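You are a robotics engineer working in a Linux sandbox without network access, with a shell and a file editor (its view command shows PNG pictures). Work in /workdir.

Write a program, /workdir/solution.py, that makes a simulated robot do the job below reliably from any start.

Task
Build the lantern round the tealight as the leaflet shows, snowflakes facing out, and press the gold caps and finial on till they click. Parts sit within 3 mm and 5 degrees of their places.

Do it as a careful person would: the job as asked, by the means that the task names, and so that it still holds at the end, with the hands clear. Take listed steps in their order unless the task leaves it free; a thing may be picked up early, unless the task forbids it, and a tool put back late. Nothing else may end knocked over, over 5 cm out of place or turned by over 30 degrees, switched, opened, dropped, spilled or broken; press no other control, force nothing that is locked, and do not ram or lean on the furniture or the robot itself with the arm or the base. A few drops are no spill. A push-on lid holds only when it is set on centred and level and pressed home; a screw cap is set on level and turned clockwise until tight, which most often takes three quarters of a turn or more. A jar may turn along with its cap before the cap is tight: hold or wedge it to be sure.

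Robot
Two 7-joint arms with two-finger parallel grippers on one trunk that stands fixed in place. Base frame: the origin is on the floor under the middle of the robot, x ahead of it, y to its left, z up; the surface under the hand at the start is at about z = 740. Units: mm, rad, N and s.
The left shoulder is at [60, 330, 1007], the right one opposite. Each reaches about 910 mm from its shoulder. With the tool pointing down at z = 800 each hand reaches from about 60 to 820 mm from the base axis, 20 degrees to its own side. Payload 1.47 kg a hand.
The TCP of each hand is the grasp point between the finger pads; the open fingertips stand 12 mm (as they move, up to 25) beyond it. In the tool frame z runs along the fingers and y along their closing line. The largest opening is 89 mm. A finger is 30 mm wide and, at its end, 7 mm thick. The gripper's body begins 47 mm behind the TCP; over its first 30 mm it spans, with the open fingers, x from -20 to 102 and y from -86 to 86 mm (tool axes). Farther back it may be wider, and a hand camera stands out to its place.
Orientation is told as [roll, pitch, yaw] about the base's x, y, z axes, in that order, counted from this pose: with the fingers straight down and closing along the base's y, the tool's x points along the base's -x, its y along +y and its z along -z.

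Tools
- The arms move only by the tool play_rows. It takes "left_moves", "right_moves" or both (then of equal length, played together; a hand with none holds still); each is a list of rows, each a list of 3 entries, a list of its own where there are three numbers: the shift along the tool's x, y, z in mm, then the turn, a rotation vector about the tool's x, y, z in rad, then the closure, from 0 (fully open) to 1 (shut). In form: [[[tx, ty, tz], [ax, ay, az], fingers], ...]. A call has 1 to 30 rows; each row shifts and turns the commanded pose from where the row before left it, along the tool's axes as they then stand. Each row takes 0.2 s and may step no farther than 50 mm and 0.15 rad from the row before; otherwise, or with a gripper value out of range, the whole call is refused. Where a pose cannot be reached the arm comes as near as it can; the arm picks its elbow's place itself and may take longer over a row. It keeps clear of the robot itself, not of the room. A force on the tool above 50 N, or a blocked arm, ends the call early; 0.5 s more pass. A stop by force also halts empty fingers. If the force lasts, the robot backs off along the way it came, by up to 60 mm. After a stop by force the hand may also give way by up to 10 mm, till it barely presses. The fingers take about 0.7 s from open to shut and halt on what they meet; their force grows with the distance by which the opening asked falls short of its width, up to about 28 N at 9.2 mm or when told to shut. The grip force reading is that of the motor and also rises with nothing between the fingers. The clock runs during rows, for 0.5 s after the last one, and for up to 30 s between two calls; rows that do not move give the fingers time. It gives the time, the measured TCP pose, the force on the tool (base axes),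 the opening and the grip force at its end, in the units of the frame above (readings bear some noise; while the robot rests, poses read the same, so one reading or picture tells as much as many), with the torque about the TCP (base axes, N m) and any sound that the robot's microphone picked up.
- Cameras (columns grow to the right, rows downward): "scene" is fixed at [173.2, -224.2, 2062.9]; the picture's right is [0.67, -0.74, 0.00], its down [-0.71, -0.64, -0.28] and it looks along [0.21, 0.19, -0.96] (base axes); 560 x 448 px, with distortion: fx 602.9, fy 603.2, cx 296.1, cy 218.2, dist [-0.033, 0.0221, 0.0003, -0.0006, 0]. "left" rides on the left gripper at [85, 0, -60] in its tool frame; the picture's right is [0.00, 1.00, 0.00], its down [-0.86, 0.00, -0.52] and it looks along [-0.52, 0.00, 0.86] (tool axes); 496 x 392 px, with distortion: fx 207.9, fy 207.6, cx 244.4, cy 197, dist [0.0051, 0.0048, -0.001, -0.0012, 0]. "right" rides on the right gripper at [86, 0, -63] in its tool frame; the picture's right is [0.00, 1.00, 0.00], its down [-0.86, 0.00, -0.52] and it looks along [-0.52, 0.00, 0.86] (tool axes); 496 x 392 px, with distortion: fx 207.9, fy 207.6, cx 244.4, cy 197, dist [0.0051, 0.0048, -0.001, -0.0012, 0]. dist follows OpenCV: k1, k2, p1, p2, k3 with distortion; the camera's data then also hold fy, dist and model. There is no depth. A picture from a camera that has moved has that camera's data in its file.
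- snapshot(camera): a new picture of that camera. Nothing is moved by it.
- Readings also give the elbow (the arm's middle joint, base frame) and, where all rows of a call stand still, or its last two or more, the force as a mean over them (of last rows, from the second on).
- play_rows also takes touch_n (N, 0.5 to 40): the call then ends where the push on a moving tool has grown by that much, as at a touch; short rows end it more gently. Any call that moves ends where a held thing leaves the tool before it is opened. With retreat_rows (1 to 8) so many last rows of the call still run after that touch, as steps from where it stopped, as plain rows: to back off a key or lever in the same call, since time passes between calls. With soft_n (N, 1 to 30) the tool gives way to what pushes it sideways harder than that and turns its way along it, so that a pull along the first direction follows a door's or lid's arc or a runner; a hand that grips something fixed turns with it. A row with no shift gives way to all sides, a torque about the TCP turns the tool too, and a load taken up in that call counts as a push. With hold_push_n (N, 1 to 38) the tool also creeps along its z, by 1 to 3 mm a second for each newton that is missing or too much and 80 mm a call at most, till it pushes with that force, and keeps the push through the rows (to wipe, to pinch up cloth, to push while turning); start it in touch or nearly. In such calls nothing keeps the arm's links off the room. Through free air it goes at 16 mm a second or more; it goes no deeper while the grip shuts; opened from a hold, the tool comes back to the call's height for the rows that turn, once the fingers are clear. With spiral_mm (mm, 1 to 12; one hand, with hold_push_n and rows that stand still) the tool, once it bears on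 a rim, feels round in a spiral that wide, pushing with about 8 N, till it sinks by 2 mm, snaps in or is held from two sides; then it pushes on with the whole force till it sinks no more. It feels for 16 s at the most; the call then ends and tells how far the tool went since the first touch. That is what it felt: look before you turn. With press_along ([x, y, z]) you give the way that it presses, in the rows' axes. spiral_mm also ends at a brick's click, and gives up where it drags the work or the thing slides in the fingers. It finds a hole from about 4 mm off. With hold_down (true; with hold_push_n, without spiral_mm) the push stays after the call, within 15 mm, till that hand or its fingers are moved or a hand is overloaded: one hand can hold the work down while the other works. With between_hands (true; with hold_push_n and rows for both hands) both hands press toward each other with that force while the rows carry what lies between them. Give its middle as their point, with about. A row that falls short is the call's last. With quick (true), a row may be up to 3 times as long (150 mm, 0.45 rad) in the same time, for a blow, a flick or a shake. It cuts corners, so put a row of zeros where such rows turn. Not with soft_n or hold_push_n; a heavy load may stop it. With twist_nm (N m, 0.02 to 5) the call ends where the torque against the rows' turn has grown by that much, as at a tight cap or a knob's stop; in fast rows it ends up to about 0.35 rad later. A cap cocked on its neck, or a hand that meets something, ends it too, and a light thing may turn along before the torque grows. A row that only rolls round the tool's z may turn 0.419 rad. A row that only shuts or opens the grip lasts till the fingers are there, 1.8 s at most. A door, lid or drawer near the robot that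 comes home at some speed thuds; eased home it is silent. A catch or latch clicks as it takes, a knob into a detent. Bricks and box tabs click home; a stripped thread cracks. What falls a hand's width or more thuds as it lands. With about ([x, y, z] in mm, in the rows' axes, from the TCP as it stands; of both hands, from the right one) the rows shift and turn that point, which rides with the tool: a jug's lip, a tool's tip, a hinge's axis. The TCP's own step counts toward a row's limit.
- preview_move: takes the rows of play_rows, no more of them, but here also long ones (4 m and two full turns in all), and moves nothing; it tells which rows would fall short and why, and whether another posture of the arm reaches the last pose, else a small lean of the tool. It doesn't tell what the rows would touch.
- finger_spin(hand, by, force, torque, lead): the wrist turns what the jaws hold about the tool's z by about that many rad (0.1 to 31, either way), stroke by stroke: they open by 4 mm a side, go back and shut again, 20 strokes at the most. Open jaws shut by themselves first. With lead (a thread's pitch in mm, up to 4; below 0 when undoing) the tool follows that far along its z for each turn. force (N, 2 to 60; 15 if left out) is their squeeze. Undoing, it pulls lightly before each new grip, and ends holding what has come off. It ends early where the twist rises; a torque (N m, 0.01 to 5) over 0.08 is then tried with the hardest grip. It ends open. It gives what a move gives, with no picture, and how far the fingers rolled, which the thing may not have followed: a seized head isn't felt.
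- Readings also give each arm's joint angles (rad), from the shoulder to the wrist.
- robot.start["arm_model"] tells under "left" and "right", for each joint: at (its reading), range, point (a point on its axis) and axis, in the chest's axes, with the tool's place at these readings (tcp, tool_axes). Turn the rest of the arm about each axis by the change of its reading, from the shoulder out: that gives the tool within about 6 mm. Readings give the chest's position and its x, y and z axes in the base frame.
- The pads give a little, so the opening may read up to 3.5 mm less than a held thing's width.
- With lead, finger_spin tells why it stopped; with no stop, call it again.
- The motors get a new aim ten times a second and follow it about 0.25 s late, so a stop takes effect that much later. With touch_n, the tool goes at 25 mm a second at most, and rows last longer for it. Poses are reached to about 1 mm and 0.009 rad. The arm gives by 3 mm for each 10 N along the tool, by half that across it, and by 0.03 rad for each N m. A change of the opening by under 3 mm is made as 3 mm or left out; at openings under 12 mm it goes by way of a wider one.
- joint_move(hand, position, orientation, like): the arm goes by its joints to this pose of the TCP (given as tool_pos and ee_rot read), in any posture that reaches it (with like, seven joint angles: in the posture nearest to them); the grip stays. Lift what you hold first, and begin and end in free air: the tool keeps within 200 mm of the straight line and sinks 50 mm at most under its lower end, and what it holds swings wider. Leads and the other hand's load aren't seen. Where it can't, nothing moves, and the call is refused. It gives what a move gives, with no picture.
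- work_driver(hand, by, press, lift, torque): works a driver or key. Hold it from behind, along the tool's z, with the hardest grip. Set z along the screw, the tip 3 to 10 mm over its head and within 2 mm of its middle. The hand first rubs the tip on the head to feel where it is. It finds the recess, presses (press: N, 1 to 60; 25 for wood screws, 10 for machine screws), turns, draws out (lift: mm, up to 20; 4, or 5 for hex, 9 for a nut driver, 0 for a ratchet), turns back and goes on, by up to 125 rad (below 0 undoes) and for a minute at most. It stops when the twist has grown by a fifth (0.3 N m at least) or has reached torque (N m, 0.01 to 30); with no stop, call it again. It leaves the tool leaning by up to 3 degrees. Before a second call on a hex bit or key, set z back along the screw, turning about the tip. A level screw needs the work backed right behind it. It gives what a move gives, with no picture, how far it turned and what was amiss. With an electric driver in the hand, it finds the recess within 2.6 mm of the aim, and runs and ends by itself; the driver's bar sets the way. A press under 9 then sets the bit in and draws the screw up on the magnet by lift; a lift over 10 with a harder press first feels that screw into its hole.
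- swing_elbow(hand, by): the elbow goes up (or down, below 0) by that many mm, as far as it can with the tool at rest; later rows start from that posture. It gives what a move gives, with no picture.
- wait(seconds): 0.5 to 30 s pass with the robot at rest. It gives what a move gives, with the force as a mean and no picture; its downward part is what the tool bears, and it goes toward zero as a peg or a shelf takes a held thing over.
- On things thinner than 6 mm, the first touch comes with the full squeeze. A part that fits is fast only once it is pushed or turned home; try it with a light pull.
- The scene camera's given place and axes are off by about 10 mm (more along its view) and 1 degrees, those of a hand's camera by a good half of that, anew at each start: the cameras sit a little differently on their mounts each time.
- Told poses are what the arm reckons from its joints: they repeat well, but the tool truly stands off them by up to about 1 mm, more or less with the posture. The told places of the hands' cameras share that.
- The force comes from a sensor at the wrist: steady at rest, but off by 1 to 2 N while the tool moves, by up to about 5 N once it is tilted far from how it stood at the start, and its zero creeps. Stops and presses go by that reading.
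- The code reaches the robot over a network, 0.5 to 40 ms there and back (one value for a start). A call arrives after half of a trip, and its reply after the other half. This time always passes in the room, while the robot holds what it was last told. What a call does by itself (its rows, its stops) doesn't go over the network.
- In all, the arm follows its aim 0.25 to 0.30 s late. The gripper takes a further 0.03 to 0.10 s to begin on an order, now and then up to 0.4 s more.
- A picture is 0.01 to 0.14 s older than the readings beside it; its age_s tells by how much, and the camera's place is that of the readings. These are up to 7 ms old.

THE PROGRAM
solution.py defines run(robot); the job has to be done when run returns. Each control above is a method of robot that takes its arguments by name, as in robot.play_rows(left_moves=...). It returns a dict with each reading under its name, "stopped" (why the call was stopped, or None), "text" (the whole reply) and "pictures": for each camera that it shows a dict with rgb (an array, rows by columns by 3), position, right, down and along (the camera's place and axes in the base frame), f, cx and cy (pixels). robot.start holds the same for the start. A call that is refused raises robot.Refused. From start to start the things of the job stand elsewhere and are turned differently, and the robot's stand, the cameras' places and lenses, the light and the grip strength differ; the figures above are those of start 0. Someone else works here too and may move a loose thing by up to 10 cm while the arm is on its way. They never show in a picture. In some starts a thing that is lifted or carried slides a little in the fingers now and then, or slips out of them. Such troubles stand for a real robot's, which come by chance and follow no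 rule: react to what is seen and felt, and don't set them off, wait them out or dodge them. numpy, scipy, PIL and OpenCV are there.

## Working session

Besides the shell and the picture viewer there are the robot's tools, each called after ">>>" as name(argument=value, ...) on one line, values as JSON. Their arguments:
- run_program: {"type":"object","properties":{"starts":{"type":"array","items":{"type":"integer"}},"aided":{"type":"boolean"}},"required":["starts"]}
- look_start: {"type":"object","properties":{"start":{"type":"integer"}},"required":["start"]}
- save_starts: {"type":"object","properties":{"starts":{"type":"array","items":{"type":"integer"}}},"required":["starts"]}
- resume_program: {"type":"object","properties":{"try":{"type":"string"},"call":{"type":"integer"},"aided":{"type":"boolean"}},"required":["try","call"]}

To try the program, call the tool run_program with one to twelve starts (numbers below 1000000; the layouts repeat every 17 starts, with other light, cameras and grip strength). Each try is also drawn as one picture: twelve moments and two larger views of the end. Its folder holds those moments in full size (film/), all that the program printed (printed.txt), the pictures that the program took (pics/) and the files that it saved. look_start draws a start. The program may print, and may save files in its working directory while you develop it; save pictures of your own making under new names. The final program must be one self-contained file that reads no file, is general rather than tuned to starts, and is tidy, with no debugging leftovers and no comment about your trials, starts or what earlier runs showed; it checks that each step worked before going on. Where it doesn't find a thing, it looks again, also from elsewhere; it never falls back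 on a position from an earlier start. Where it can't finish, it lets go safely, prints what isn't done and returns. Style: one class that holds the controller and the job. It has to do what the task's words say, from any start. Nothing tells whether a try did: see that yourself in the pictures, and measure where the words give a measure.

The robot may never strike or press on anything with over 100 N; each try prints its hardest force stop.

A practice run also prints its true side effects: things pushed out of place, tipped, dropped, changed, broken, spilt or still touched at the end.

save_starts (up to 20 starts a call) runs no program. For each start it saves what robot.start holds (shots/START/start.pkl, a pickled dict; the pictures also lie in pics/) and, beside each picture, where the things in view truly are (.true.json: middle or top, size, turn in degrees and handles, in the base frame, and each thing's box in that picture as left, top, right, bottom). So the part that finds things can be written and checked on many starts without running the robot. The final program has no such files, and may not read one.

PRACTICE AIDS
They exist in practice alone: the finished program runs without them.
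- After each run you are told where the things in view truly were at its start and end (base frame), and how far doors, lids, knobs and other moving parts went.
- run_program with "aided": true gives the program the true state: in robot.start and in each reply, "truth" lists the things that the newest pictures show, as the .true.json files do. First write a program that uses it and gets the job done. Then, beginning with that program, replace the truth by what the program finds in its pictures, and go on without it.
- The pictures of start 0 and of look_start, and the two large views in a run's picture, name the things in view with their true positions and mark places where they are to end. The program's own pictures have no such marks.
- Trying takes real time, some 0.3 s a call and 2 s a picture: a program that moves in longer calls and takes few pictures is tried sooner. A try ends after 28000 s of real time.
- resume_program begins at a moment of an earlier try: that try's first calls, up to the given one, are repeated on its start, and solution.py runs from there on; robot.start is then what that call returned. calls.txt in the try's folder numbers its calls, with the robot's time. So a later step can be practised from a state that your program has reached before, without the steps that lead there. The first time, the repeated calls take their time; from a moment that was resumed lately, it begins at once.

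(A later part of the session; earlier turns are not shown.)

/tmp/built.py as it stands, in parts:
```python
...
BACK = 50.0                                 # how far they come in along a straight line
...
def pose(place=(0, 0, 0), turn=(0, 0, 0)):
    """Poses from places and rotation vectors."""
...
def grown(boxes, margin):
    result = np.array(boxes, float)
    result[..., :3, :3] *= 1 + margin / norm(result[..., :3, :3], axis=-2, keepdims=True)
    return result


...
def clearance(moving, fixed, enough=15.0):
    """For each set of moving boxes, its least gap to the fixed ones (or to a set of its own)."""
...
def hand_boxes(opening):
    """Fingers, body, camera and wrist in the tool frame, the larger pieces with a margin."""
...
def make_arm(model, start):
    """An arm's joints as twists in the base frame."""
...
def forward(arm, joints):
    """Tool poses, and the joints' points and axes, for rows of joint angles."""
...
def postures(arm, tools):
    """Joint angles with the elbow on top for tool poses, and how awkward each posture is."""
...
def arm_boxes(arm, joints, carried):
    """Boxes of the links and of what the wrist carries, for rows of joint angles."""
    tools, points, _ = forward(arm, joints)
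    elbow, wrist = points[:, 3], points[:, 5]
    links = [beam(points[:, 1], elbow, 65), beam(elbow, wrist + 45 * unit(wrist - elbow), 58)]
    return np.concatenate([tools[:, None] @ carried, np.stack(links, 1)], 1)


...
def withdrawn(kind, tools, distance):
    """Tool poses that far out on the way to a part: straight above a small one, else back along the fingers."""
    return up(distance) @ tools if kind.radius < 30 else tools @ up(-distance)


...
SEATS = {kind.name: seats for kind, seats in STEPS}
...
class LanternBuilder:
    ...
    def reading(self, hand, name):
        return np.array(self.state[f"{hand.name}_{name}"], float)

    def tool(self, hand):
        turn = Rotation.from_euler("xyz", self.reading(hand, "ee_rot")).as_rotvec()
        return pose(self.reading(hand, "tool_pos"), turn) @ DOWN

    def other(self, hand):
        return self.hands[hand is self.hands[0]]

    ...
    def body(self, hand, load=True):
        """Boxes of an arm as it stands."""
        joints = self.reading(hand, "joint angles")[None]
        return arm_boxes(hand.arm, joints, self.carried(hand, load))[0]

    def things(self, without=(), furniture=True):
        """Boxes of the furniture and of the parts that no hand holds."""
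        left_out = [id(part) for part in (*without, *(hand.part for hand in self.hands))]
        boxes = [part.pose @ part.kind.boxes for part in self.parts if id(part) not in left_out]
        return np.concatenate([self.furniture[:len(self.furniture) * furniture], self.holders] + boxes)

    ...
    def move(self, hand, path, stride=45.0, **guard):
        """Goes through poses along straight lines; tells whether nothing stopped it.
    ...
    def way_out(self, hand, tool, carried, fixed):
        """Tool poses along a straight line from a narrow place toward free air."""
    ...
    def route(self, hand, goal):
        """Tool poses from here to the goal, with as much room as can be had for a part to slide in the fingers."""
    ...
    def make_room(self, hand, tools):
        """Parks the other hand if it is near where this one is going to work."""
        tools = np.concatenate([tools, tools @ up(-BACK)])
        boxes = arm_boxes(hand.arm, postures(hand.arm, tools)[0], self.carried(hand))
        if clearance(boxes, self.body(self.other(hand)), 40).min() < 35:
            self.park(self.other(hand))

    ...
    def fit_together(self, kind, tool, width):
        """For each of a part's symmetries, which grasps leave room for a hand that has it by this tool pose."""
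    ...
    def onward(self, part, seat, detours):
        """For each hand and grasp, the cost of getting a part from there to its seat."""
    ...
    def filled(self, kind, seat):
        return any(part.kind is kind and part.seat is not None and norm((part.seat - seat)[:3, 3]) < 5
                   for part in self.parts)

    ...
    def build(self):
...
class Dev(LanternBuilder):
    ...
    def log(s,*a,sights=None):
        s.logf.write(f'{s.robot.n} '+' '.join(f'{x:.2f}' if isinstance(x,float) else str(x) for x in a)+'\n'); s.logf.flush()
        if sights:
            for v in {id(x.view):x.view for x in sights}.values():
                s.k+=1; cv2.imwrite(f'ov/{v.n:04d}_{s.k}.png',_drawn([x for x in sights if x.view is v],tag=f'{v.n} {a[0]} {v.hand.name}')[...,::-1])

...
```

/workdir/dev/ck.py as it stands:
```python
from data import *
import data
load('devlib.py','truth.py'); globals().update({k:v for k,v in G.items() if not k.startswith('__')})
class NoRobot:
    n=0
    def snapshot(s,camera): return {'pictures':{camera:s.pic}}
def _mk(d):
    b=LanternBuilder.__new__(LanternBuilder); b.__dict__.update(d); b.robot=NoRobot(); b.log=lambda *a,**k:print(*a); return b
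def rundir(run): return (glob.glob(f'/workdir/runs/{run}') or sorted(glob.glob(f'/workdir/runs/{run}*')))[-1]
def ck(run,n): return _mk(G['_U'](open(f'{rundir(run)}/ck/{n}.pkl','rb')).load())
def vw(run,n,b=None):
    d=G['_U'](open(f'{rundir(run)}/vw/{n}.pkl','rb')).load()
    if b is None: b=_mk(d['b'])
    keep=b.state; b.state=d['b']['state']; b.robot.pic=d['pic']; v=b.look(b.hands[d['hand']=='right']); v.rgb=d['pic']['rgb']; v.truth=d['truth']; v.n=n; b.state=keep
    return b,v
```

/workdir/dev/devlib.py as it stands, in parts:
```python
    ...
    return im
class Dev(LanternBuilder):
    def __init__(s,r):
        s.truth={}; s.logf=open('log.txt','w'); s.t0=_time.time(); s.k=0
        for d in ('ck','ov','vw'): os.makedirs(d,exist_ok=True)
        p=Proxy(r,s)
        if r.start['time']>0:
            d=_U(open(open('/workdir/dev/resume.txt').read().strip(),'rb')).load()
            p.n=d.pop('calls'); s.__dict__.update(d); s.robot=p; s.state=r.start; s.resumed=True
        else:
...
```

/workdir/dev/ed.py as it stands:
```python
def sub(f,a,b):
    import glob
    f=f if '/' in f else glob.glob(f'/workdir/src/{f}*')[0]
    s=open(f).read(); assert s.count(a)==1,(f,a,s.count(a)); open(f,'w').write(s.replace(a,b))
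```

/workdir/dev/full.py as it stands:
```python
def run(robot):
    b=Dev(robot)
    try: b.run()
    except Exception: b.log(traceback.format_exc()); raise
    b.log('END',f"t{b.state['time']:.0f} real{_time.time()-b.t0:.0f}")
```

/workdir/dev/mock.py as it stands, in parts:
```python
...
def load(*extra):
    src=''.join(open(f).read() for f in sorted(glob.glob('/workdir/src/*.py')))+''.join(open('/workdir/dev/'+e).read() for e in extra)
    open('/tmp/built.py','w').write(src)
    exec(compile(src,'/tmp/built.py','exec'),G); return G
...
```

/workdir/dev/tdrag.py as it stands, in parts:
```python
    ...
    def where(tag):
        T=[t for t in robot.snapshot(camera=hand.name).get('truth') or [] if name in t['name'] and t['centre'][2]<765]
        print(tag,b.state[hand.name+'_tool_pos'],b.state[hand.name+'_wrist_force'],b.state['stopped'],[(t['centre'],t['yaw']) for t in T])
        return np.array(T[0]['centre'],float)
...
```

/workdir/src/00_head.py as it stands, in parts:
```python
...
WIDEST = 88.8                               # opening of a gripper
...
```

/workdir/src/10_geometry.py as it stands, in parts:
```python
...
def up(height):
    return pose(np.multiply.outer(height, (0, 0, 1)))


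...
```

```bash
cd /workdir/dev; cat > t128.py <<'E'
from ck import *
b,v=vw('047_start128',335)
L,R=b.hands; part=L.part; kind=part.kind
seats=[s for s in SEATS['panel']]; seat=sorted(seats,key=lambda seat:-(b.base.pose@seat)[0,3])[0]
cost=b.onward(part,seat,True)[1]
cost=np.where(b.fit_together(kind,inv(L.hold),L.width),cost,np.inf).ravel()
holds=inv(kind.symmetry[:,None]@kind.tools).reshape(-1,4,4)
print(np.sort(cost)[:12])
g=cost.argsort()[0]
part.pose=b.tool(L)@L.hold
b.state['right_grip_width']=16.4
goal=withdrawn(kind,part.pose@inv(holds[g]),BACK)
print(goal, postures(R.arm,goal[None]), b.reading(R,'joint angles'))
carried=b.carried(R)
fixed=np.concatenate([b.things(),grown(b.body(L),10)])
for end in (R.aim,goal):
    w=b.way_out(R,end,carried,fixed); print(len(w), w[-1][:3,3], clearance(np.array(w)[:,None]@carried,fixed,50))
    j=postures(R.arm,np.array(w))[0]
    print('arm',clearance(arm_boxes(R.arm,j,carried),fixed,50), 'things',clearance(arm_boxes(R.arm,j,carried),b.things(),50))
for name,start in (('here',R.aim),('rest',R.rest)):
    R.aim=start
    if name=='rest': b.state['right_joint angles']=postures(R.arm,start[None])[0][0].tolist()
    try: print(name,len(b.route(R,goal)))
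    except Trouble as t: print(name,t)
E
python3 t128.py
```

```text
[1.2 1.4 1.5 1.6 2.1 2.2 2.2 2.3 2.4 2.4 2.5 2.7]
[[   0.    -1.     0.   578.7]
 [   0.3    0.     1.  -312.5]
 [  -1.    -0.     0.3  941.8]
 [   0.     0.     0.     1. ]] (array([[-0.5,  0.9,  0. ,  1.6,  1.4,  2.1,  0.7]]), array([0.2])) [ 0.5 -0.7  0.1  2.7 -1.4  0.7 -0.9]
1 [ 448.7 -199.4 1056.5] [36.1]
arm [36.2] things [50.]
2 [ 578.7 -322.1  938.9] [12.3 22.1]
arm [12.3 22.1] things [29.3 28.3]
here no clear way for the right arm
rest no clear way for the right arm
```

```bash
cd /workdir/dev; cat >> t128.py <<'E'
old=b.leg
def leg(hand,a,c,carried,fixed):
    r=old(hand,a,c,carried,fixed)
    P=forward(hand.arm,np.array([a,c]))[0][:,:3,3]
    joints=np.linspace(a,c,30); boxes=arm_boxes(hand.arm,joints,carried)
    g=np.array([clearance(boxes,f[None]).min() for f in fixed])
    if r is None: print(P.round().ravel(), 'blocked by',g.argmin(),len(fixed), g.min().round(), fixed[g.argmin()][:3,3].round())
    return r
b.leg=leg
try: b.route(R,goal)
except Trouble as t: print(t)
print(len(b.furniture)); print(b.furniture[:,:3,3].round(), abs(b.furniture[:,:3,:3]).sum(2).round())
E
python3 t128.py | tail -90 | cut -c1-150 | awk 'NR<=40 || NR>60'
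```

```text
[1.2 1.4 1.5 1.6 2.1 2.2 2.2 2.3 2.4 2.4 2.5 2.7]
[[   0.    -1.     0.   578.7]
 [   0.3    0.     1.  -312.5]
 [  -1.    -0.     0.3  941.8]
 [   0.     0.     0.     1. ]] (array([[-0.5,  0.9,  0. ,  1.6,  1.4,  2.1,  0.7]]), array([0.2])) [ 0.5 -0.7  0.1  2.7 -1.4  0.7 -0.9]
1 [ 448.7 -199.4 1056.5] [36.1]
arm [36.2] things [50.]
2 [ 578.7 -322.1  938.9] [12.3 22.1]
arm [12.3 22.1] things [29.3 28.3]
here no clear way for the right arm
rest no clear way for the right arm
[ 290. -440. 1090.  579. -322.  939.] blocked by 68 71 4.0 [ 579. -220.  979.]
[ 290. -440. 1125.  579. -322.  939.] blocked by 68 71 3.0 [ 579. -220.  979.]
[ 539. -323. 1029.  579. -322.  939.] blocked by 68 71 0.0 [ 579. -220.  979.]
[ 579. -322. 1069.  579. -322.  939.] blocked by 68 71 0.0 [ 579. -220.  979.]
[ 290. -440. 1160.  579. -322.  939.] blocked by 68 71 2.0 [ 579. -220.  979.]
[ 290. -440. 1160.  579. -322.  939.] blocked by 68 71 2.0 [ 579. -220.  979.]
[ 267. -429. 1130.  579. -322.  939.] blocked by 68 71 3.0 [ 579. -220.  979.]
[ 509. -323. 1109.  579. -322.  939.] blocked by 68 71 4.0 [ 579. -220.  979.]
[ 254. -423. 1180.  579. -322.  939.] blocked by 68 71 2.0 [ 579. -220.  979.]
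[ 290. -440. 1220.  579. -322.  939.] blocked by 68 71 0.0 [ 579. -220.  979.]
[ 439. -324. 1169.  579. -322.  939.] blocked by 68 71 8.0 [ 579. -220.  979.]
[ 290. -440. 1240.  579. -322.  939.] blocked by 68 71 -0.0 [ 579. -220.  979.]
[ 380. -350. 1100.  579. -322.  939.] blocked by 68 71 -9.0 [ 579. -220.  979.]
[ 227. -410. 1260.  579. -322.  939.] blocked by 68 71 -0.0 [ 579. -220.  979.]
[ 380. -350. 1100.  579. -322.  939.] blocked by 68 71 -14.0 [ 579. -220.  979.]
[ 380. -350. 1100.  579. -322.  939.] blocked by 68 71 -10.0 [ 579. -220.  979.]
[ 164. -380. 1320.  579. -322.  939.] blocked by 68 71 -1.0 [ 579. -220.  979.]
[ 380. -100. 1100.  579. -322.  939.] blocked by 65 71 -52.0 [ 579. -150. 1121.]
[ 380. -100. 1100.  579. -322.  939.] blocked by 68 71 -52.0 [ 579. -220.  979.]
no clear way for the right arm
8
[[  725.     0.   710.]
 [   60.   330.   757.]
 [   60.  -330.   757.]
 [    0.  1080.     0.]
 [    0. -1080.     0.]
 [ 1015.     4.   851.]
 [  848.   463.   770.]
 [  669.  -120.   744.]] [[ 575.  900.   30.]
```

```bash
cd /workdir/dev; cat >> t128.py <<'E'
print('-----')
end=b.way_out(R,goal,carried,fixed)[-1]
for h,bk in ((0,30),(0,50),(0,70),(60,90),(25,45),(90,45),(35,0),(70,0),(130,0)):
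    T=up(h)@end@up(-bk); j,s=postures(R.arm,T[None]); print(h,bk,j,s,clearance(arm_boxes(R.arm,j,carried),fixed,50))
print(R.arm.low,R.arm.high)
E
python3 t128.py | sed -n '/-----/,$p'; grep -n "^def clearance" -A32 ../src/10_geometry.py
```

```text
-----
0 30 [[-0.5  1.   0.   1.5  1.3  2.1  0.7]] [0.1] [21.1]
0 50 [[-0.6  1.   0.   1.5  1.3  2.1  0.7]] [0.1] [9.7]
0 70 [[-0.6  1.   0.   1.4  1.3  2.2  0.7]] [0.1] [-9.4]
60 90 [[-0.6  0.9  0.   1.4  1.3  2.2  0.8]] [0.1] [-27.2]
25 45 [[-0.6  0.9  0.   1.5  1.3  2.1  0.7]] [0.1] [15.]
90 45 [[-0.6  0.8  0.   1.6  1.4  2.2  0.8]] [0.2] [16.6]
35 0 [[-0.5  0.8  0.   1.6  1.4  2.1  0.7]] [0.2] [5.5]
70 0 [[-0.5  0.7  0.   1.7  1.4  2.1  0.8]] [0.2] [5.6]
130 0 [[-0.5  0.6  0.   1.7  1.5  2.1  0.9]] [0.3] [43.3]
[-3.1 -2.  -3.1 -0.1 -3.1 -1.7 -3.1] [3.1 2.1 3.1 3.2 3.1 3.1 3.1]
99:def clearance(moving, fixed, enough=15.0):
100-    """For each set of moving boxes, its least gap to the fixed ones (or to a set of its own)."""
101-    result = np.full(len(moving), float(enough))
102-    fixed = np.broadcast_to(fixed, (len(moving),) + fixed.shape[-3:])
103-    for at in range(0, len(moving), 200):
104-        a, b = moving[at:at + 200], fixed[at:at + 200]
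105-        close = True
106-        for axis in range(3):
107-            reach_a, reach_b = (abs(boxes[..., axis, :3]).sum(-1) for boxes in (a, b))
108-            close &= (abs(a[:, :, None, axis, 3] - b[:, None, :, axis, 3])
109-                      < reach_a[:, :, None] + reach_b[:, None] + enough)
110-        n, i, j = np.nonzero(close)
111-        np.minimum.at(result, at + n, box_gaps(a[n, i], b[n, j], enough))
112-    return result
113-
114-
115-def lowest(boxes):
116-    """The height of the lowest corner in each set of boxes."""
117-    return (boxes[..., 2, 3] - abs(boxes[..., 2, :3]).sum(-1)).min(-1)
118-
119-
120-def within(points, boxes):
121-    """Which points lie in any of the boxes."""
122-    return np.any([(abs(apply(inv(block), points)) < 1).all(-1) for block in boxes], 0)
123-
124-
125-def box_planes(boxes):
126-    """The outward face planes of boxes."""
127-    rows = inv(boxes)[:, :3]
128-    planes = np.concatenate([rows, -rows], 1) - (0, 0, 0, 1)
129-    return planes / norm(planes[..., :3], axis=-1, keepdims=True)
130-
131-
```

```bash
cd /workdir/dev; cat > e.py <<'E'
from ed import sub
sub('60','''        self.chance = np.random.default_rng(0)
''','''        self.chance = np.random.default_rng(0)
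        self.unrest = 0.0
''')
sub('60','''            stops += [end @ up(-70), up(60) @ end @ up(-90)]
''','''            stops += [up(higher) @ end @ up(-back) for higher, back in ((0, 70), (60, 90), (25, 40), (90, 45))]
''')
sub('60','''        for _ in range(3):
            self.raise_elbow(hand)
''','''        for _ in range(3):
            self.unwind(hand)
            self.raise_elbow(hand)
''')
sub('60','''    def raise_elbow(self, hand):''','''    def unwind(self, hand):
        """Turns back a shoulder that has wound itself up; with the upper arm upright, that hardly moves the tool."""
        if abs(self.reading(hand, "joint angles")[2]) < 1.6:
            return
        try:
            path = self.route(hand, forward(hand.arm, UPRIGHT[None])[0][0])
        except Trouble:
            return
        if self.move(hand, path):
            self.log("unwind", hand.name, self.reading(hand, "joint angles").round(2).tolist())
            with suppress(self.robot.Refused):
                self.state = self.robot.joint_move(
                    hand=hand.name, position=self.reading(hand, "tool_pos").tolist(),
                    orientation=self.reading(hand, "ee_rot").tolist(), like=UPRIGHT.tolist())
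            self.log("unwound", hand.name, self.reading(hand, "joint angles").round(2).tolist(), self.state["text"][:200])
            hand.aim = self.tool(hand)

    def raise_elbow(self, hand):''')
sub('80','''    def rate(self, hand, part, tools, width, rise):''','''    def whim(self, count):
        """Chance costs that grow while a step keeps failing, so that it is tried in other ways."""
        return self.unrest * self.chance.random(count)

    def rate(self, hand, part, tools, width, rise):''')
sub('80','''cost[live] + (8 - near[live]) / 5
''','''cost[live] + (8 - near[live]) / 5 + self.whim(len(live))
''')
sub('80','''        cost, bodies = places[:, 2, 3] / 50, []
''','''        cost, bodies = places[:, 2, 3] / 50 + self.whim(len(places)), []
''')
sub('80','''            cost += postures(hand.arm, places @ inv(held) @ up(-BACK))[1]
''','''            cost += postures(hand.arm, places @ inv(held) @ up(-BACK))[1]
            behind = (places @ inv(held) @ up(-BACK - 70))[:, None] @ hand_boxes(WIDEST)
            cost += 3 * (clearance(behind, self.things()) < 10)
''')
sub('85','''abs(joints - self.reading(watcher, "joint angles")).sum(1) / 12)
''','''abs(joints - self.reading(watcher, "joint angles")).sum(1) / 12 + self.whim(len(cost)) / 4)
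''')
sub('85','''        troubles = []
        for _ in range(40):
            if self.filled(kind, seat):
                return
''','''        troubles = []
        for _ in range(50):
            if self.filled(kind, seat):
                self.unrest = 0.0
                return
''')
sub('85','''                if troubles.count(troubles[-1]) > (2 if "stopped" in troubles[-1] else 4):
                    raise
''','''                repeats = troubles.count(troubles[-1]) - 1
                self.unrest = 2.0 * repeats
                if repeats > (1 if "stopped" in troubles[-1] else 5):
                    raise
''')
E
python3 e.py; cat ../src/00_head.py; cat mk.sh fin.sh; python3 - <<'E'
from data import *
load(); globals().update(G)
import pickle
for k in (0,5,13):
    s=pickle.load(open(f'/workdir/shots/{k}/start.pkl','rb'))
    for h in ('left','right'):
        a=make_arm(s['arm_model'][h],s)
        for q in ([0,0,0,1.75,0,1.4,0],[0,0,0,1.7,0,1.45,0],[0,0,0,1.6,0,1.55,0]):
            T=forward(a,np.array([q],float))[0][0]; print(h,T[:3,3],T[:3,2],T[:3,0],postures(a,T[None]))
E
```

```text
"""Builds the snowflake lantern round its tealight with two arms.

Lengths are in mm, angles in rad and forces in N. A pose is a 4 x 4 matrix, and
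so is a box: its columns are its three half edges and its middle.
"""
from contextlib import suppress
from itertools import product
from types import SimpleNamespace as Record

import cv2
import numpy as np
from numpy.linalg import inv, norm
from scipy.ndimage import gaussian_filter, gaussian_filter1d
from scipy.sparse.csgraph import dijkstra
from scipy.spatial import ConvexHull
from scipy.spatial.transform import Rotation

TABLE_HEIGHT = 740.0
MAT_THICKNESS = 8.0
MAT_HALF = (170.0, 340.0)
LEAFLET_LEAN = 0.52
ELBOW_ROOM = 720.0                          # how far to either side the arms may go
FAR = 690.0                                 # a base beyond this has its far wall barely in reach
WIDEST = 88.8                               # opening of a gripper
SPARE = 14.0                                # how much wider than a part the fingers come in
BACK = 50.0                                 # how far they come in along a straight line
LIFT = 30.0                                 # how far a part is first lifted straight up
HOVER = 18.0                                # how far over its entry a part is looked at
CELL = 2.5                                  # grid of the colour maps
HIDDEN, OTHER, BLUE, WOOD, GOLD, GREEN, GREY, LIGHT = range(8)
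EYE = np.eye(4)
DOWN = np.diag([-1.0, 1.0, -1.0, 1.0])      # the tool at roll, pitch and yaw of zero


class Trouble(Exception):
    """A step did not work out."""

#!/bin/sh
# mk.sh [dev file ...]: builds solution.py from src, with dev files appended
cd /workdir; cat src/*.py > solution.py
for f in "$@"; do cat dev/$f >> solution.py; done
python -c "import ast;ast.parse(open('solution.py').read())" && wc -l solution.py
#!/bin/sh
# builds the final solution.py: src without the development lines
cd /workdir; cat src/*.py | grep -v '^ *self\.log(' | grep -v '#dev$' > solution.py
python -c "import ast;ast.parse(open('solution.py').read())" && wc -l solution.py
left [ 537.13  330.07 1067.92] [-0.01 -0.   -1.  ] [ 1.    0.   -0.01] (array([[ 0.  ,  0.  ,  0.  ,  1.75, -0.  ,  1.4 ,  0.  ]]), array([0.]))
left [ 535.93  330.07 1085.43] [-0.01 -0.   -1.  ] [ 1.    0.   -0.01] (array([[-0.  , -0.  ,  0.  ,  1.7 ,  0.  ,  1.45, -0.  ]]), array([0.]))
left [ 530.91  330.07 1120.17] [-0.01 -0.   -1.  ] [ 1.    0.   -0.01] (array([[-0.  , -0.  ,  0.  ,  1.6 ,  0.  ,  1.55, -0.  ]]), array([0.]))
right [ 537.5  -329.79 1067.88] [-0.01 -0.   -1.  ] [ 1.    0.   -0.01] (array([[ 0.  ,  0.  ,  0.  ,  1.75, -0.  ,  1.4 ,  0.  ]]), array([0.]))
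right [ 536.29 -329.79 1085.39] [-0.01 -0.   -1.  ] [ 1.    0.   -0.01] (array([[-0.  , -0.  ,  0.  ,  1.7 ,  0.  ,  1.45, -0.  ]]), array([0.]))
right [ 531.28 -329.79 1120.13] [-0.01 -0.   -1.  ] [ 1.    0.   -0.01] (array([[-0.  , -0.  ,  0.  ,  1.6 ,  0.  ,  1.55, -0.  ]]), array([0.]))
left [ 537.11  330.02 1068.1 ] [-0.01  0.   -1.  ] [ 1.    0.   -0.01] (array([[-0.  ,  0.  ,  0.  ,  1.75,  0.  ,  1.4 , -0.  ]]), array([0.]))
left [ 535.91  330.02 1085.62] [-0.01  0.   -1.  ] [ 1.    0.   -0.01] (array([[ 0.  , -0.  ,  0.  ,  1.7 , -0.  ,  1.45,  0.  ]]), array([0.]))
left [ 530.9   330.02 1120.36] [-0.01  0.   -1.  ] [ 1.    0.   -0.01] (array([[ 0.  , -0.  ,  0.  ,  1.6 , -0.  ,  1.55,  0.  ]]), array([0.]))
right [ 537.51 -330.08 1068.09] [-0.01 -0.   -1.  ] [ 1.    0.   -0.01] (array([[-0.  ,  0.  ,  0.  ,  1.75,  0.  ,  1.4 , -0.  ]]), array([0.]))
right [ 536.31 -330.08 1085.61] [-0.01 -0.   -1.  ] [ 1.    0.   -0.01] (array([[ 0.  , -0.  ,  0.  ,  1.7 , -0.  ,  1.45,  0.  ]]), array([0.]))
right [ 531.3  -330.08 1120.35] [-0.01 -0.   -1.  ] [ 1.    0.   -0.01] (array([[ 0.  , -0.  ,  0.  ,  1.6 , -0.  ,  1.55,  0.  ]]), array([0.]))
left [ 537.06  330.05 1067.73] [-0.01  0.   -1.  ] [ 1.   -0.   -0.01] (array([[-0.  ,  0.  ,  0.  ,  1.75,  0.  ,  1.4 , -0.  ]]), array([0.]))
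left [ 535.87  330.05 1085.25] [-0.01  0.   -1.  ] [ 1.   -0.   -0.01] (array([[ 0.  , -0.  ,  0.  ,  1.7 , -0.  ,  1.45,  0.  ]]), array([0.]))
left [ 530.86  330.05 1119.99] [-0.01  0.   -1.  ] [ 1.   -0.   -0.01] (array([[ 0.  , -0.  ,  0.  ,  1.6 , -0.  ,  1.55,  0.  ]]), array([0.]))
right [ 537.16 -330.05 1067.77] [-0.01  0.   -1.  ] [ 1.    0.   -0.01] (array([[-0.  ,  0.  ,  0.  ,  1.75,  0.  ,  1.4 , -0.  ]]), array([0.]))
right [ 535.96 -330.05 1085.28] [-0.01  0.   -1.  ] [ 1.    0.   -0.01] (array([[ 0.  , -0.  ,  0.  ,  1.7 , -0.  ,  1.45,  0.  ]]), array([0.]))
right [ 530.94 -330.05 1120.01] [-0.01  0.   -1.  ] [ 1.    0.   -0.01] (array([[ 0.  , -0.  ,  0.  ,  1.6 , -0.  ,  1.55,  0.  ]]), array([0.]))
```

```bash
cd /workdir/dev; cat > e.py <<'E'
from ed import sub
sub('00','''EYE = np.eye(4)
''','''UPRIGHT = np.array([[0, 0, 0, 1.6, 0, 1.55, 0]])    # joints with the upper arm upright and the tool pointing down
EYE = np.eye(4)
''')
sub('60','''        if abs(self.reading(hand, "joint angles")[2]) < 1.6:
            return
        try:
            path = self.route(hand, forward(hand.arm, UPRIGHT[None])[0][0])
        except Trouble:
            return
        if self.move(hand, path):
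''','''        if abs(self.reading(hand, "joint angles")[2]) < 1.6:
            return
        tools, boxes = forward(hand.arm, UPRIGHT)[0], arm_boxes(hand.arm, UPRIGHT, self.carried(hand))
        try:
            self.make_room(hand, tools)
            path = self.route(hand, tools[0])
        except Trouble:
            return
        fixed = np.concatenate([self.things(), self.body(self.other(hand))])
        if clearance(boxes, fixed, 40)[0] > 30 and self.move(hand, path):
''')
sub('60','like=UPRIGHT.tolist()','like=UPRIGHT[0].tolist()')
E
python3 e.py; cat > jb.py <<'E'
from ck import *
import sys,glob,os
for r in sorted(sum([glob.glob(f'/workdir/runs/{a}_*') for a in sys.argv[1:]],[])):
    ns=sorted(int(os.path.basename(f)[:-4]) for f in glob.glob(r+'/vw/*.pkl'))
    if not ns: continue
    J={'left':[], 'right':[]}
    for n in ns[::2]:
        d=G['_U'](open(f'{r}/vw/{n}.pkl','rb')).load()
        for h in J: J[h].append(d['b']['state'][h+'_joint angles'])
    print(os.path.basename(r),*[f"{h[0]} J3 {abs(np.array(J[h])[:,2]).max():.2f} J5 {abs(np.array(J[h])[:,4]).max():.2f} J6 {np.array(J[h])[:,5].min():.2f} J7 {abs(np.array(J[h])[:,6]).max():.2f} |" for h in J])
E
python3 jb.py 044 047; cd ..; echo runs/047_start132/ck/143.pkl | sed 's#^#/workdir/#' > dev/resume.txt; sh dev/mk.sh devlib.py full.py
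```

```text
044_start101 l J3 0.58 J5 1.24 J6 0.67 J7 2.12 | r J3 0.83 J5 1.95 J6 0.62 J7 1.97 |
044_start103 l J3 0.81 J5 2.03 J6 0.08 J7 2.46 | r J3 0.84 J5 1.36 J6 0.52 J7 2.47 |
044_start111 l J3 1.09 J5 1.91 J6 0.50 J7 2.40 | r J3 0.69 J5 1.67 J6 0.60 J7 2.63 |
044_start113 l J3 0.51 J5 1.97 J6 0.49 J7 2.26 | r J3 0.85 J5 1.59 J6 0.63 J7 2.08 |
044_start86 l J3 1.07 J5 2.09 J6 0.64 J7 2.24 | r J3 0.67 J5 1.26 J6 0.57 J7 2.29 |
044_start88 l J3 0.92 J5 1.81 J6 0.74 J7 2.17 | r J3 0.97 J5 1.03 J6 0.70 J7 2.00 |
044_start89 l J3 0.76 J5 1.90 J6 0.85 J7 2.35 | r J3 0.74 J5 1.78 J6 0.57 J7 2.05 |
044_start92 l J3 2.61 J5 1.52 J6 0.72 J7 2.37 | r J3 1.02 J5 1.81 J6 0.63 J7 1.95 |
044_start93 l J3 0.80 J5 1.89 J6 0.75 J7 2.21 | r J3 0.76 J5 1.35 J6 0.64 J7 2.23 |
044_start94 l J3 0.96 J5 1.90 J6 0.56 J7 2.39 | r J3 0.77 J5 1.66 J6 0.62 J7 2.22 |
044_start95 l J3 0.59 J5 1.36 J6 0.66 J7 2.21 | r J3 0.80 J5 1.99 J6 0.62 J7 1.94 |
044_start96 l J3 1.14 J5 2.10 J6 0.93 J7 2.31 | r J3 0.72 J5 1.90 J6 0.61 J7 2.28 |
047_start119 l J3 1.01 J5 1.28 J6 0.69 J7 2.09 | r J3 0.88 J5 1.95 J6 0.55 J7 2.18 |
047_start120 l J3 0.69 J5 1.89 J6 0.54 J7 2.37 | r J3 0.73 J5 1.81 J6 0.50 J7 2.00 |
047_start121 l J3 0.62 J5 1.83 J6 0.24 J7 2.38 | r J3 0.89 J5 1.40 J6 0.59 J7 2.07 |
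047_start122 l J3 0.63 J5 1.50 J6 0.79 J7 2.14 | r J3 1.43 J5 1.10 J6 0.56 J7 2.23 |
047_start123 l J3 0.68 J5 1.89 J6 0.75 J7 2.38 | r J3 1.31 J5 1.40 J6 0.51 J7 2.67 |
047_start124 l J3 0.54 J5 1.58 J6 0.80 J7 2.12 | r J3 0.87 J5 1.29 J6 0.54 J7 2.19 |
047_start126 l J3 1.11 J5 1.32 J6 0.83 J7 2.46 | r J3 1.03 J5 1.58 J6 0.69 J7 2.04 |
047_start127 l J3 0.59 J5 1.64 J6 0.61 J7 2.22 | r J3 1.02 J5 1.39 J6 0.43 J7 2.44 |
047_start128 l J3 0.81 J5 2.40 J6 0.68 J7 2.36 | r J3 0.78 J5 1.42 J6 0.66 J7 1.87 |
047_start130 l J3 0.70 J5 2.00 J6 0.52 J7 2.33 | r J3 0.79 J5 1.58 J6 0.62 J7 2.07 |
047_start132 l J3 0.66 J5 0.54 J6 0.87 J7 2.63 | r J3 2.84 J5 0.97 J6 0.71 J7 2.13 |
047_start133 l J3 2.60 J5 2.03 J6 0.53 J7 2.15 | r J3 1.25 J5 1.18 J6 0.68 J7 2.32 |
2364 solution.py
```

>>> resume_program(try="047_start132", call=143)

```text
start 132: the program crashed; ended at 297 s after 0 calls; force stops 0; side effects: none; picture: runs/048_start132/film.png
truly, at the start (base frame, mm): battery tealight middle [493.0, -51.0, 765.0], turned -176.0 degrees; grooved post middle [505.0, 180.0, 798.0], turned -90.0 degrees; snowflake panel middle [639.0, 155.0, 798.0], turned -90.0 degrees; grooved post middle [505.0, 125.0, 798.0], turned -90.0 degrees; snowflake panel middle [639.0, 40.0, 798.0], turned -90.0 degrees; grooved post middle [505.0, 70.0, 798.0], turned -90.0 degrees; snowflake panel middle [729.0, 155.0, 798.0], turned -90.0 degrees; grooved post middle [505.0, 15.0, 798.0], turned -90.0 degrees; snowflake panel middle [729.0, 40.0, 798.0], turned -90.0 degrees; crown frame middle [705.0, -280.0, 759.0], turned -90.0 degrees; lantern roof middle [705.0, -410.0, 774.0], turned -90.0 degrees; corner cap middle [465.0, -452.0, 756.0], turned -151.0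 degrees; corner cap middle [505.0, -357.0, 756.0], turned 46.0 degrees; corner cap middle [614.0, -339.0, 756.0], turned 11.0 degrees; corner cap middle [495.0, -405.0, 756.0], turned -90.0 degrees; pointed finial middle [463.0, -296.0, 758.0], turned -178.0 degrees
truly, at the end (base frame, mm): battery tealight middle [660.0, -121.0, 782.0], turned 153.0 degrees; grooved post middle [505.0, 180.0, 798.0], turned -90.0 degrees; snowflake panel middle [639.0, 155.0, 798.0], turned -90.0 degrees; grooved post middle [505.0, 125.0, 798.0], turned -90.0 degrees; snowflake panel middle [639.0, 40.0, 798.0], turned -90.0 degrees; grooved post middle [505.0, 70.0, 798.0], turned -90.0 degrees; snowflake panel middle [729.0, 155.0, 798.0], turned -90.0 degrees; grooved post middle [505.0, 15.0, 798.0], turned -90.0 degrees; snowflake panel middle [729.0, 40.0, 798.0], turned -90.0 degrees; crown frame middle [705.0, -280.0, 759.0], turned -90.0 degrees; lantern roof middle [705.0, -410.0, 774.0], turned -90.0 degrees; corner cap middle [465.0, -452.0, 756.0], turned -151.0 degrees; corner cap middle [505.0, -357.0, 756.0], turned 46.0 degrees; corner cap middle [576.0, -404.0, 756.0], turned 16.0 degrees; corner cap middle [495.0, -405.0, 756.0], turned -90.0 degrees; pointed finial middle [463.0, -294.0, 758.0], turned 93.0 degrees
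Traceback (most recent call last):
  File "solution.py", line 2362, in run
    try: b.run()
         ~~~~~^^
  File "solution.py", line 2278, in run
    self.build()
    ~~~~~~~~~~^^
  File "solution.py", line 2257, in build
    self.install(kind, seat)
    ~~~~~~~~~~~~^^^^^^^^^^^^
  File "solution.py", line 2349, in install
    def install(s,kind,seat): super().install(kind,seat); s.checkpoint(kind.name)
                              ~~~~~~~~~~~~~~~^^^^^^^^^^^
  File "solution.py", line 2118, in install
    self.advance(kind, seat)
    ~~~~~~~~~~~~^^^^^^^^^^^^
  File "solution.py", line 2104, in advance
    self.fetch(kind, seat)
    ~~~~~~~~~~^^^^^^^^^^^^
  File "solution.py", line 1829, in fetch
    choice = self.choose(parts, seat)
  File "solution.py", line 1584, in choose
    onward, choices = self.onward(parts[0], seat, detours), []
                      ~~~~~~~~~~~^^^^^^^^^^^^^^^^^^^^^^^^^
  File "solution.py", line 1556, in onward
    cost = np.array([self.rate_grasps(hand, part, goals, kind.entry + HOVER).min(1) for hand in self.hands])
                     ~~~~~~~~~~~~~~~~^^^^^^^^^^^^^^^^^^^^^^^^^^^^^^^^^^^^^^^
  File "solution.py", line 1516, in rate_grasps
    cost[alike] = self.rate(hand, part, tools[alike], width, rise)
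                  ~~~~~~~~~^^^^^^^^^^^^^^^^^^^^^^^^^^^^^^^^^^^^^^^
  File "solution.py", line 1506, in rate
    result[live] = cost[live] + (8 - near[live]) / 5 + self.whim(len(live))
                                                       ~~~~~~~~~^^^^^^^^^^^
  File "solution.py", line 1487, in whim
    return self.unrest * self.chance.random(count)
           ^^^^^^^^^^^
AttributeError: 'Dev' object has no attribute 'unrest'
```

```bash
cd /workdir; sed -i 's/^class Dev(LanternBuilder):/LanternBuilder.unrest=0.0\nclass Dev(LanternBuilder):/' dev/devlib.py; sh dev/mk.sh devlib.py full.py
```

```text
2365 solution.py
```

>>> resume_program(try="047_start132", call=143)

```text
start 132: the program ran to its end; ended at 1090 s after 443 calls; force stops 0; side effects: none; picture: runs/049_start132/film.png
truly, at the start (base frame, mm): battery tealight middle [493.0, -51.0, 765.0], turned -176.0 degrees; grooved post middle [505.0, 180.0, 798.0], turned -90.0 degrees; snowflake panel middle [639.0, 155.0, 798.0], turned -90.0 degrees; grooved post middle [505.0, 125.0, 798.0], turned -90.0 degrees; snowflake panel middle [639.0, 40.0, 798.0], turned -90.0 degrees; grooved post middle [505.0, 70.0, 798.0], turned -90.0 degrees; snowflake panel middle [729.0, 155.0, 798.0], turned -90.0 degrees; grooved post middle [505.0, 15.0, 798.0], turned -90.0 degrees; snowflake panel middle [729.0, 40.0, 798.0], turned -90.0 degrees; crown frame middle [705.0, -280.0, 759.0], turned -90.0 degrees; lantern roof middle [705.0, -410.0, 774.0], turned -90.0 degrees; corner cap middle [465.0, -452.0, 756.0], turned -151.0 degrees; corner cap middle [505.0, -357.0, 756.0], turned 46.0 degrees; corner cap middle [614.0, -339.0, 756.0], turned 11.0 degrees; corner cap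 middle [495.0, -405.0, 756.0], turned -90.0 degrees; pointed finial middle [463.0, -296.0, 758.0], turned -178.0 degrees
truly, at the end (base frame, mm): grooved post middle [706.0, -72.0, 815.0], turned -90.0 degrees; grooved post middle [614.0, -73.0, 815.0], turned -90.0 degrees; snowflake panel middle [660.0, -73.0, 815.0], turned -180.0 degrees; grooved post middle [615.0, -165.0, 815.0], turned -89.0 degrees; snowflake panel middle [614.0, -118.0, 815.0], turned -89.0 degrees; crown frame middle [661.0, -119.0, 868.0], turned -90.0 degrees; lantern roof middle [661.0, -118.0, 891.0], turned -90.0 degrees; corner cap middle [706.0, -72.0, 879.0], turned -4.0 degrees; corner cap middle [615.0, -165.0, 879.0], turned 63.0 degrees; corner cap middle [707.0, -164.0, 879.0], turned 51.0 degrees; corner cap middle [614.0, -73.0, 879.0], turned -58.0 degrees; pointed finial middle [661.0, -118.0, 925.0], turned -79.0 degrees
The lantern is built.
```

```bash
cd /workdir; grep -n "unw\|TROUBLE" runs/049_start132/log.txt | cut -c1-330; grep -B2 -A1 joint_move runs/049_start132/trace.txt | cut -c1-300; echo /workdir/runs/047_start128/ck/316.pkl > dev/resume.txt
```

```text
2:145 unwind right [1.81, -0.55, -1.37, 1.56, -0.53, 1.7, 0.41]
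3:146 unwound right [0.18, 0.0, -0.18, 1.59, 0.0, 1.56, 0.0] time: 305.0
267:553 TROUBLE the finial does not find its way in
144 t298.5 play_rows right 2 {} [659.1, -119.3, 848.2] F[0.1, 0.2, 0.2] w31.7  
145 t302.2 play_rows right 15 {} [531.5, -330.0, 1120.3] F[0.1, 0.4, 0.3] w31.7  
146 t305.0 joint_move right 0 {'hand': 'right', 'position': [531.5, -330.0, 1120.3], 'orientation': [0.0, -0.012, 3.14], 'like': [0.0, 0.0, 0.0, 1.6, 0.0, 1.55, 0.0]} [531.5, -330.3, 1120.2] F[0.1, 0.2, 0.2] w31.7  
147 t309.0 play_rows right 17 {} [488.0, 181.1, 893.9] F[-0.2, 0.1, -0.2] w31.7  
```

>>> resume_program(try="047_start128", call=316)

```text
start 128: the program ran to its end; ended at 1329 s after 349 calls; force stops 0; side effects: none; picture: runs/050_start128/film.png
truly, at the start (base frame, mm): battery tealight middle [649.0, 32.0, 765.0], turned -152.0 degrees; grooved post middle [555.0, 180.0, 798.0], turned -90.0 degrees; snowflake panel middle [689.0, 155.0, 798.0], turned -90.0 degrees; grooved post middle [555.0, 125.0, 798.0], turned -90.0 degrees; snowflake panel middle [689.0, 40.0, 798.0], turned -90.0 degrees; grooved post middle [555.0, 70.0, 798.0], turned -90.0 degrees; snowflake panel middle [779.0, 155.0, 798.0], turned -90.0 degrees; grooved post middle [555.0, 15.0, 798.0], turned -90.0 degrees; snowflake panel middle [779.0, 40.0, 798.0], turned -90.0 degrees; crown frame middle [755.0, -280.0, 759.0], turned -90.0 degrees; lantern roof middle [755.0, -410.0, 774.0], turned -90.0 degrees; corner cap middle [519.0, -301.0, 756.0], turned 90.0 degrees; corner cap middle [509.0, -402.0, 756.0], turned 173.0 degrees; corner cap middle [810.0, -134.0, 756.0], turned 85.0 degrees; corner cap middle [545.0, -405.0, 756.0], turned -90.0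 degrees; pointed finial middle [644.0, -264.0, 758.0], turned 54.0 degrees
truly, at the end (base frame, mm): grooved post middle [715.0, -72.0, 815.0], turned -180.0 degrees; grooved post middle [623.0, -163.0, 815.0], turned -178.0 degrees; snowflake panel middle [669.0, -72.0, 815.0], turned 180.0 degrees; grooved post middle [623.0, -72.0, 815.0], turned -90.0 degrees; snowflake panel middle [623.0, -117.0, 815.0], turned -90.0 degrees; crown frame middle [669.0, -117.0, 868.0], turned -90.0 degrees; lantern roof middle [669.0, -117.0, 891.0], turned -91.0 degrees; corner cap middle [715.0, -72.0, 879.0], turned 46.0 degrees; corner cap middle [623.0, -71.0, 879.0], turned -152.0 degrees; corner cap middle [715.0, -164.0, 879.0], turned -176.0 degrees; corner cap middle [623.0, -163.0, 879.0], turned -64.0 degrees; pointed finial middle [669.0, -117.0, 925.0], turned -74.0 degrees
The lantern is built.
```

```bash
cd /workdir; grep -n "unw\|TROUBLE\|hand over" runs/050_start128/log.txt | cut -c1-200; awk '$1>=535 && $1<=575' runs/049_start132/log.txt | cut -c1-160
cd dev; timeout 500 python3 plan.py 0 9 13 2>&1 | tail -8 | cut -c1-200
```

```text
6:327 hand over left 0.81 [ 579.2 -263.4  954. ] [0.  0.9 0.5]
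539 entered [-1.5 -1.2  2.3] [-0.7  0.4  0. ]
542 entered [1.6 0.8 2.1] [-1.1  0.3 -0.2]
545 entered [-1.   1.8  2.1] [-1.   0.4 -0.2]
552 entered [ 0.9 -2.   2.4] [-1.   0.4 -0.5]
553 TROUBLE the finial does not find its way in
555 lantern 0.45 [ 0.1 -0.1  0.2] -4
555 lantern 0.57 [-0.   0.   0.7] -3
555 measure 1 0.75 0.75  grip [ 0. -0.] -3
559 lantern 0.77 [ 0.1 -0.5  0.2] 18
559 measure 2 0.57 0.69 SLID grip [2.1 2.2] 6
562 entered [ 0.2 -0.1 -5.7] [-1.   0.4  1.8]
563 press 8 930.30 [-0.8  0.1  7.3] None
564 press 15 930.00 [-3.1 -1.9 14.9] None
565 press 1.50 930.30 [-1.   0.3  1.9] None
567 press home right 0.30 [ 0. -0. -1.]
575 press 15 963.60 [-1.   0.1 13.4] None
0 drag0 teaL2 posL0 posL0 posL1 posL1 panL0 panL1 panL0 panL1 croR2 capR4 pR0 capR4 pR0 capL7 pL0 capL36* setdown capL7 pR0 rooR0 finR9 pL0 t577 cpu40
9 drag0 capR4 hemmTrue setdown teaR7 posR1 posR1 posR0 posR1 panL10* handover[ 580. -203.  953.] panR2 panL6 panL15* handover[659.  55. 938.] ~ croR1 capR3 pR10 capR3 pR0 capR3 pR0 capR3 pR0 rooR0 fin
13 teaR3 posR1 posR0 posR0 posR0 panR1 ~ panL2 panL3 panL1 croR1 capR3 pR10 capR3 pR0 capR3 pR0 capR3 pR0 rooR0 finL8 pR0 t540 cpu43
```

```bash
cd /workdir; mkdir -p bak/i; cp src/*.py bak/i/; sh dev/mk.sh devlib.py full.py
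```

```text
2365 solution.py
```

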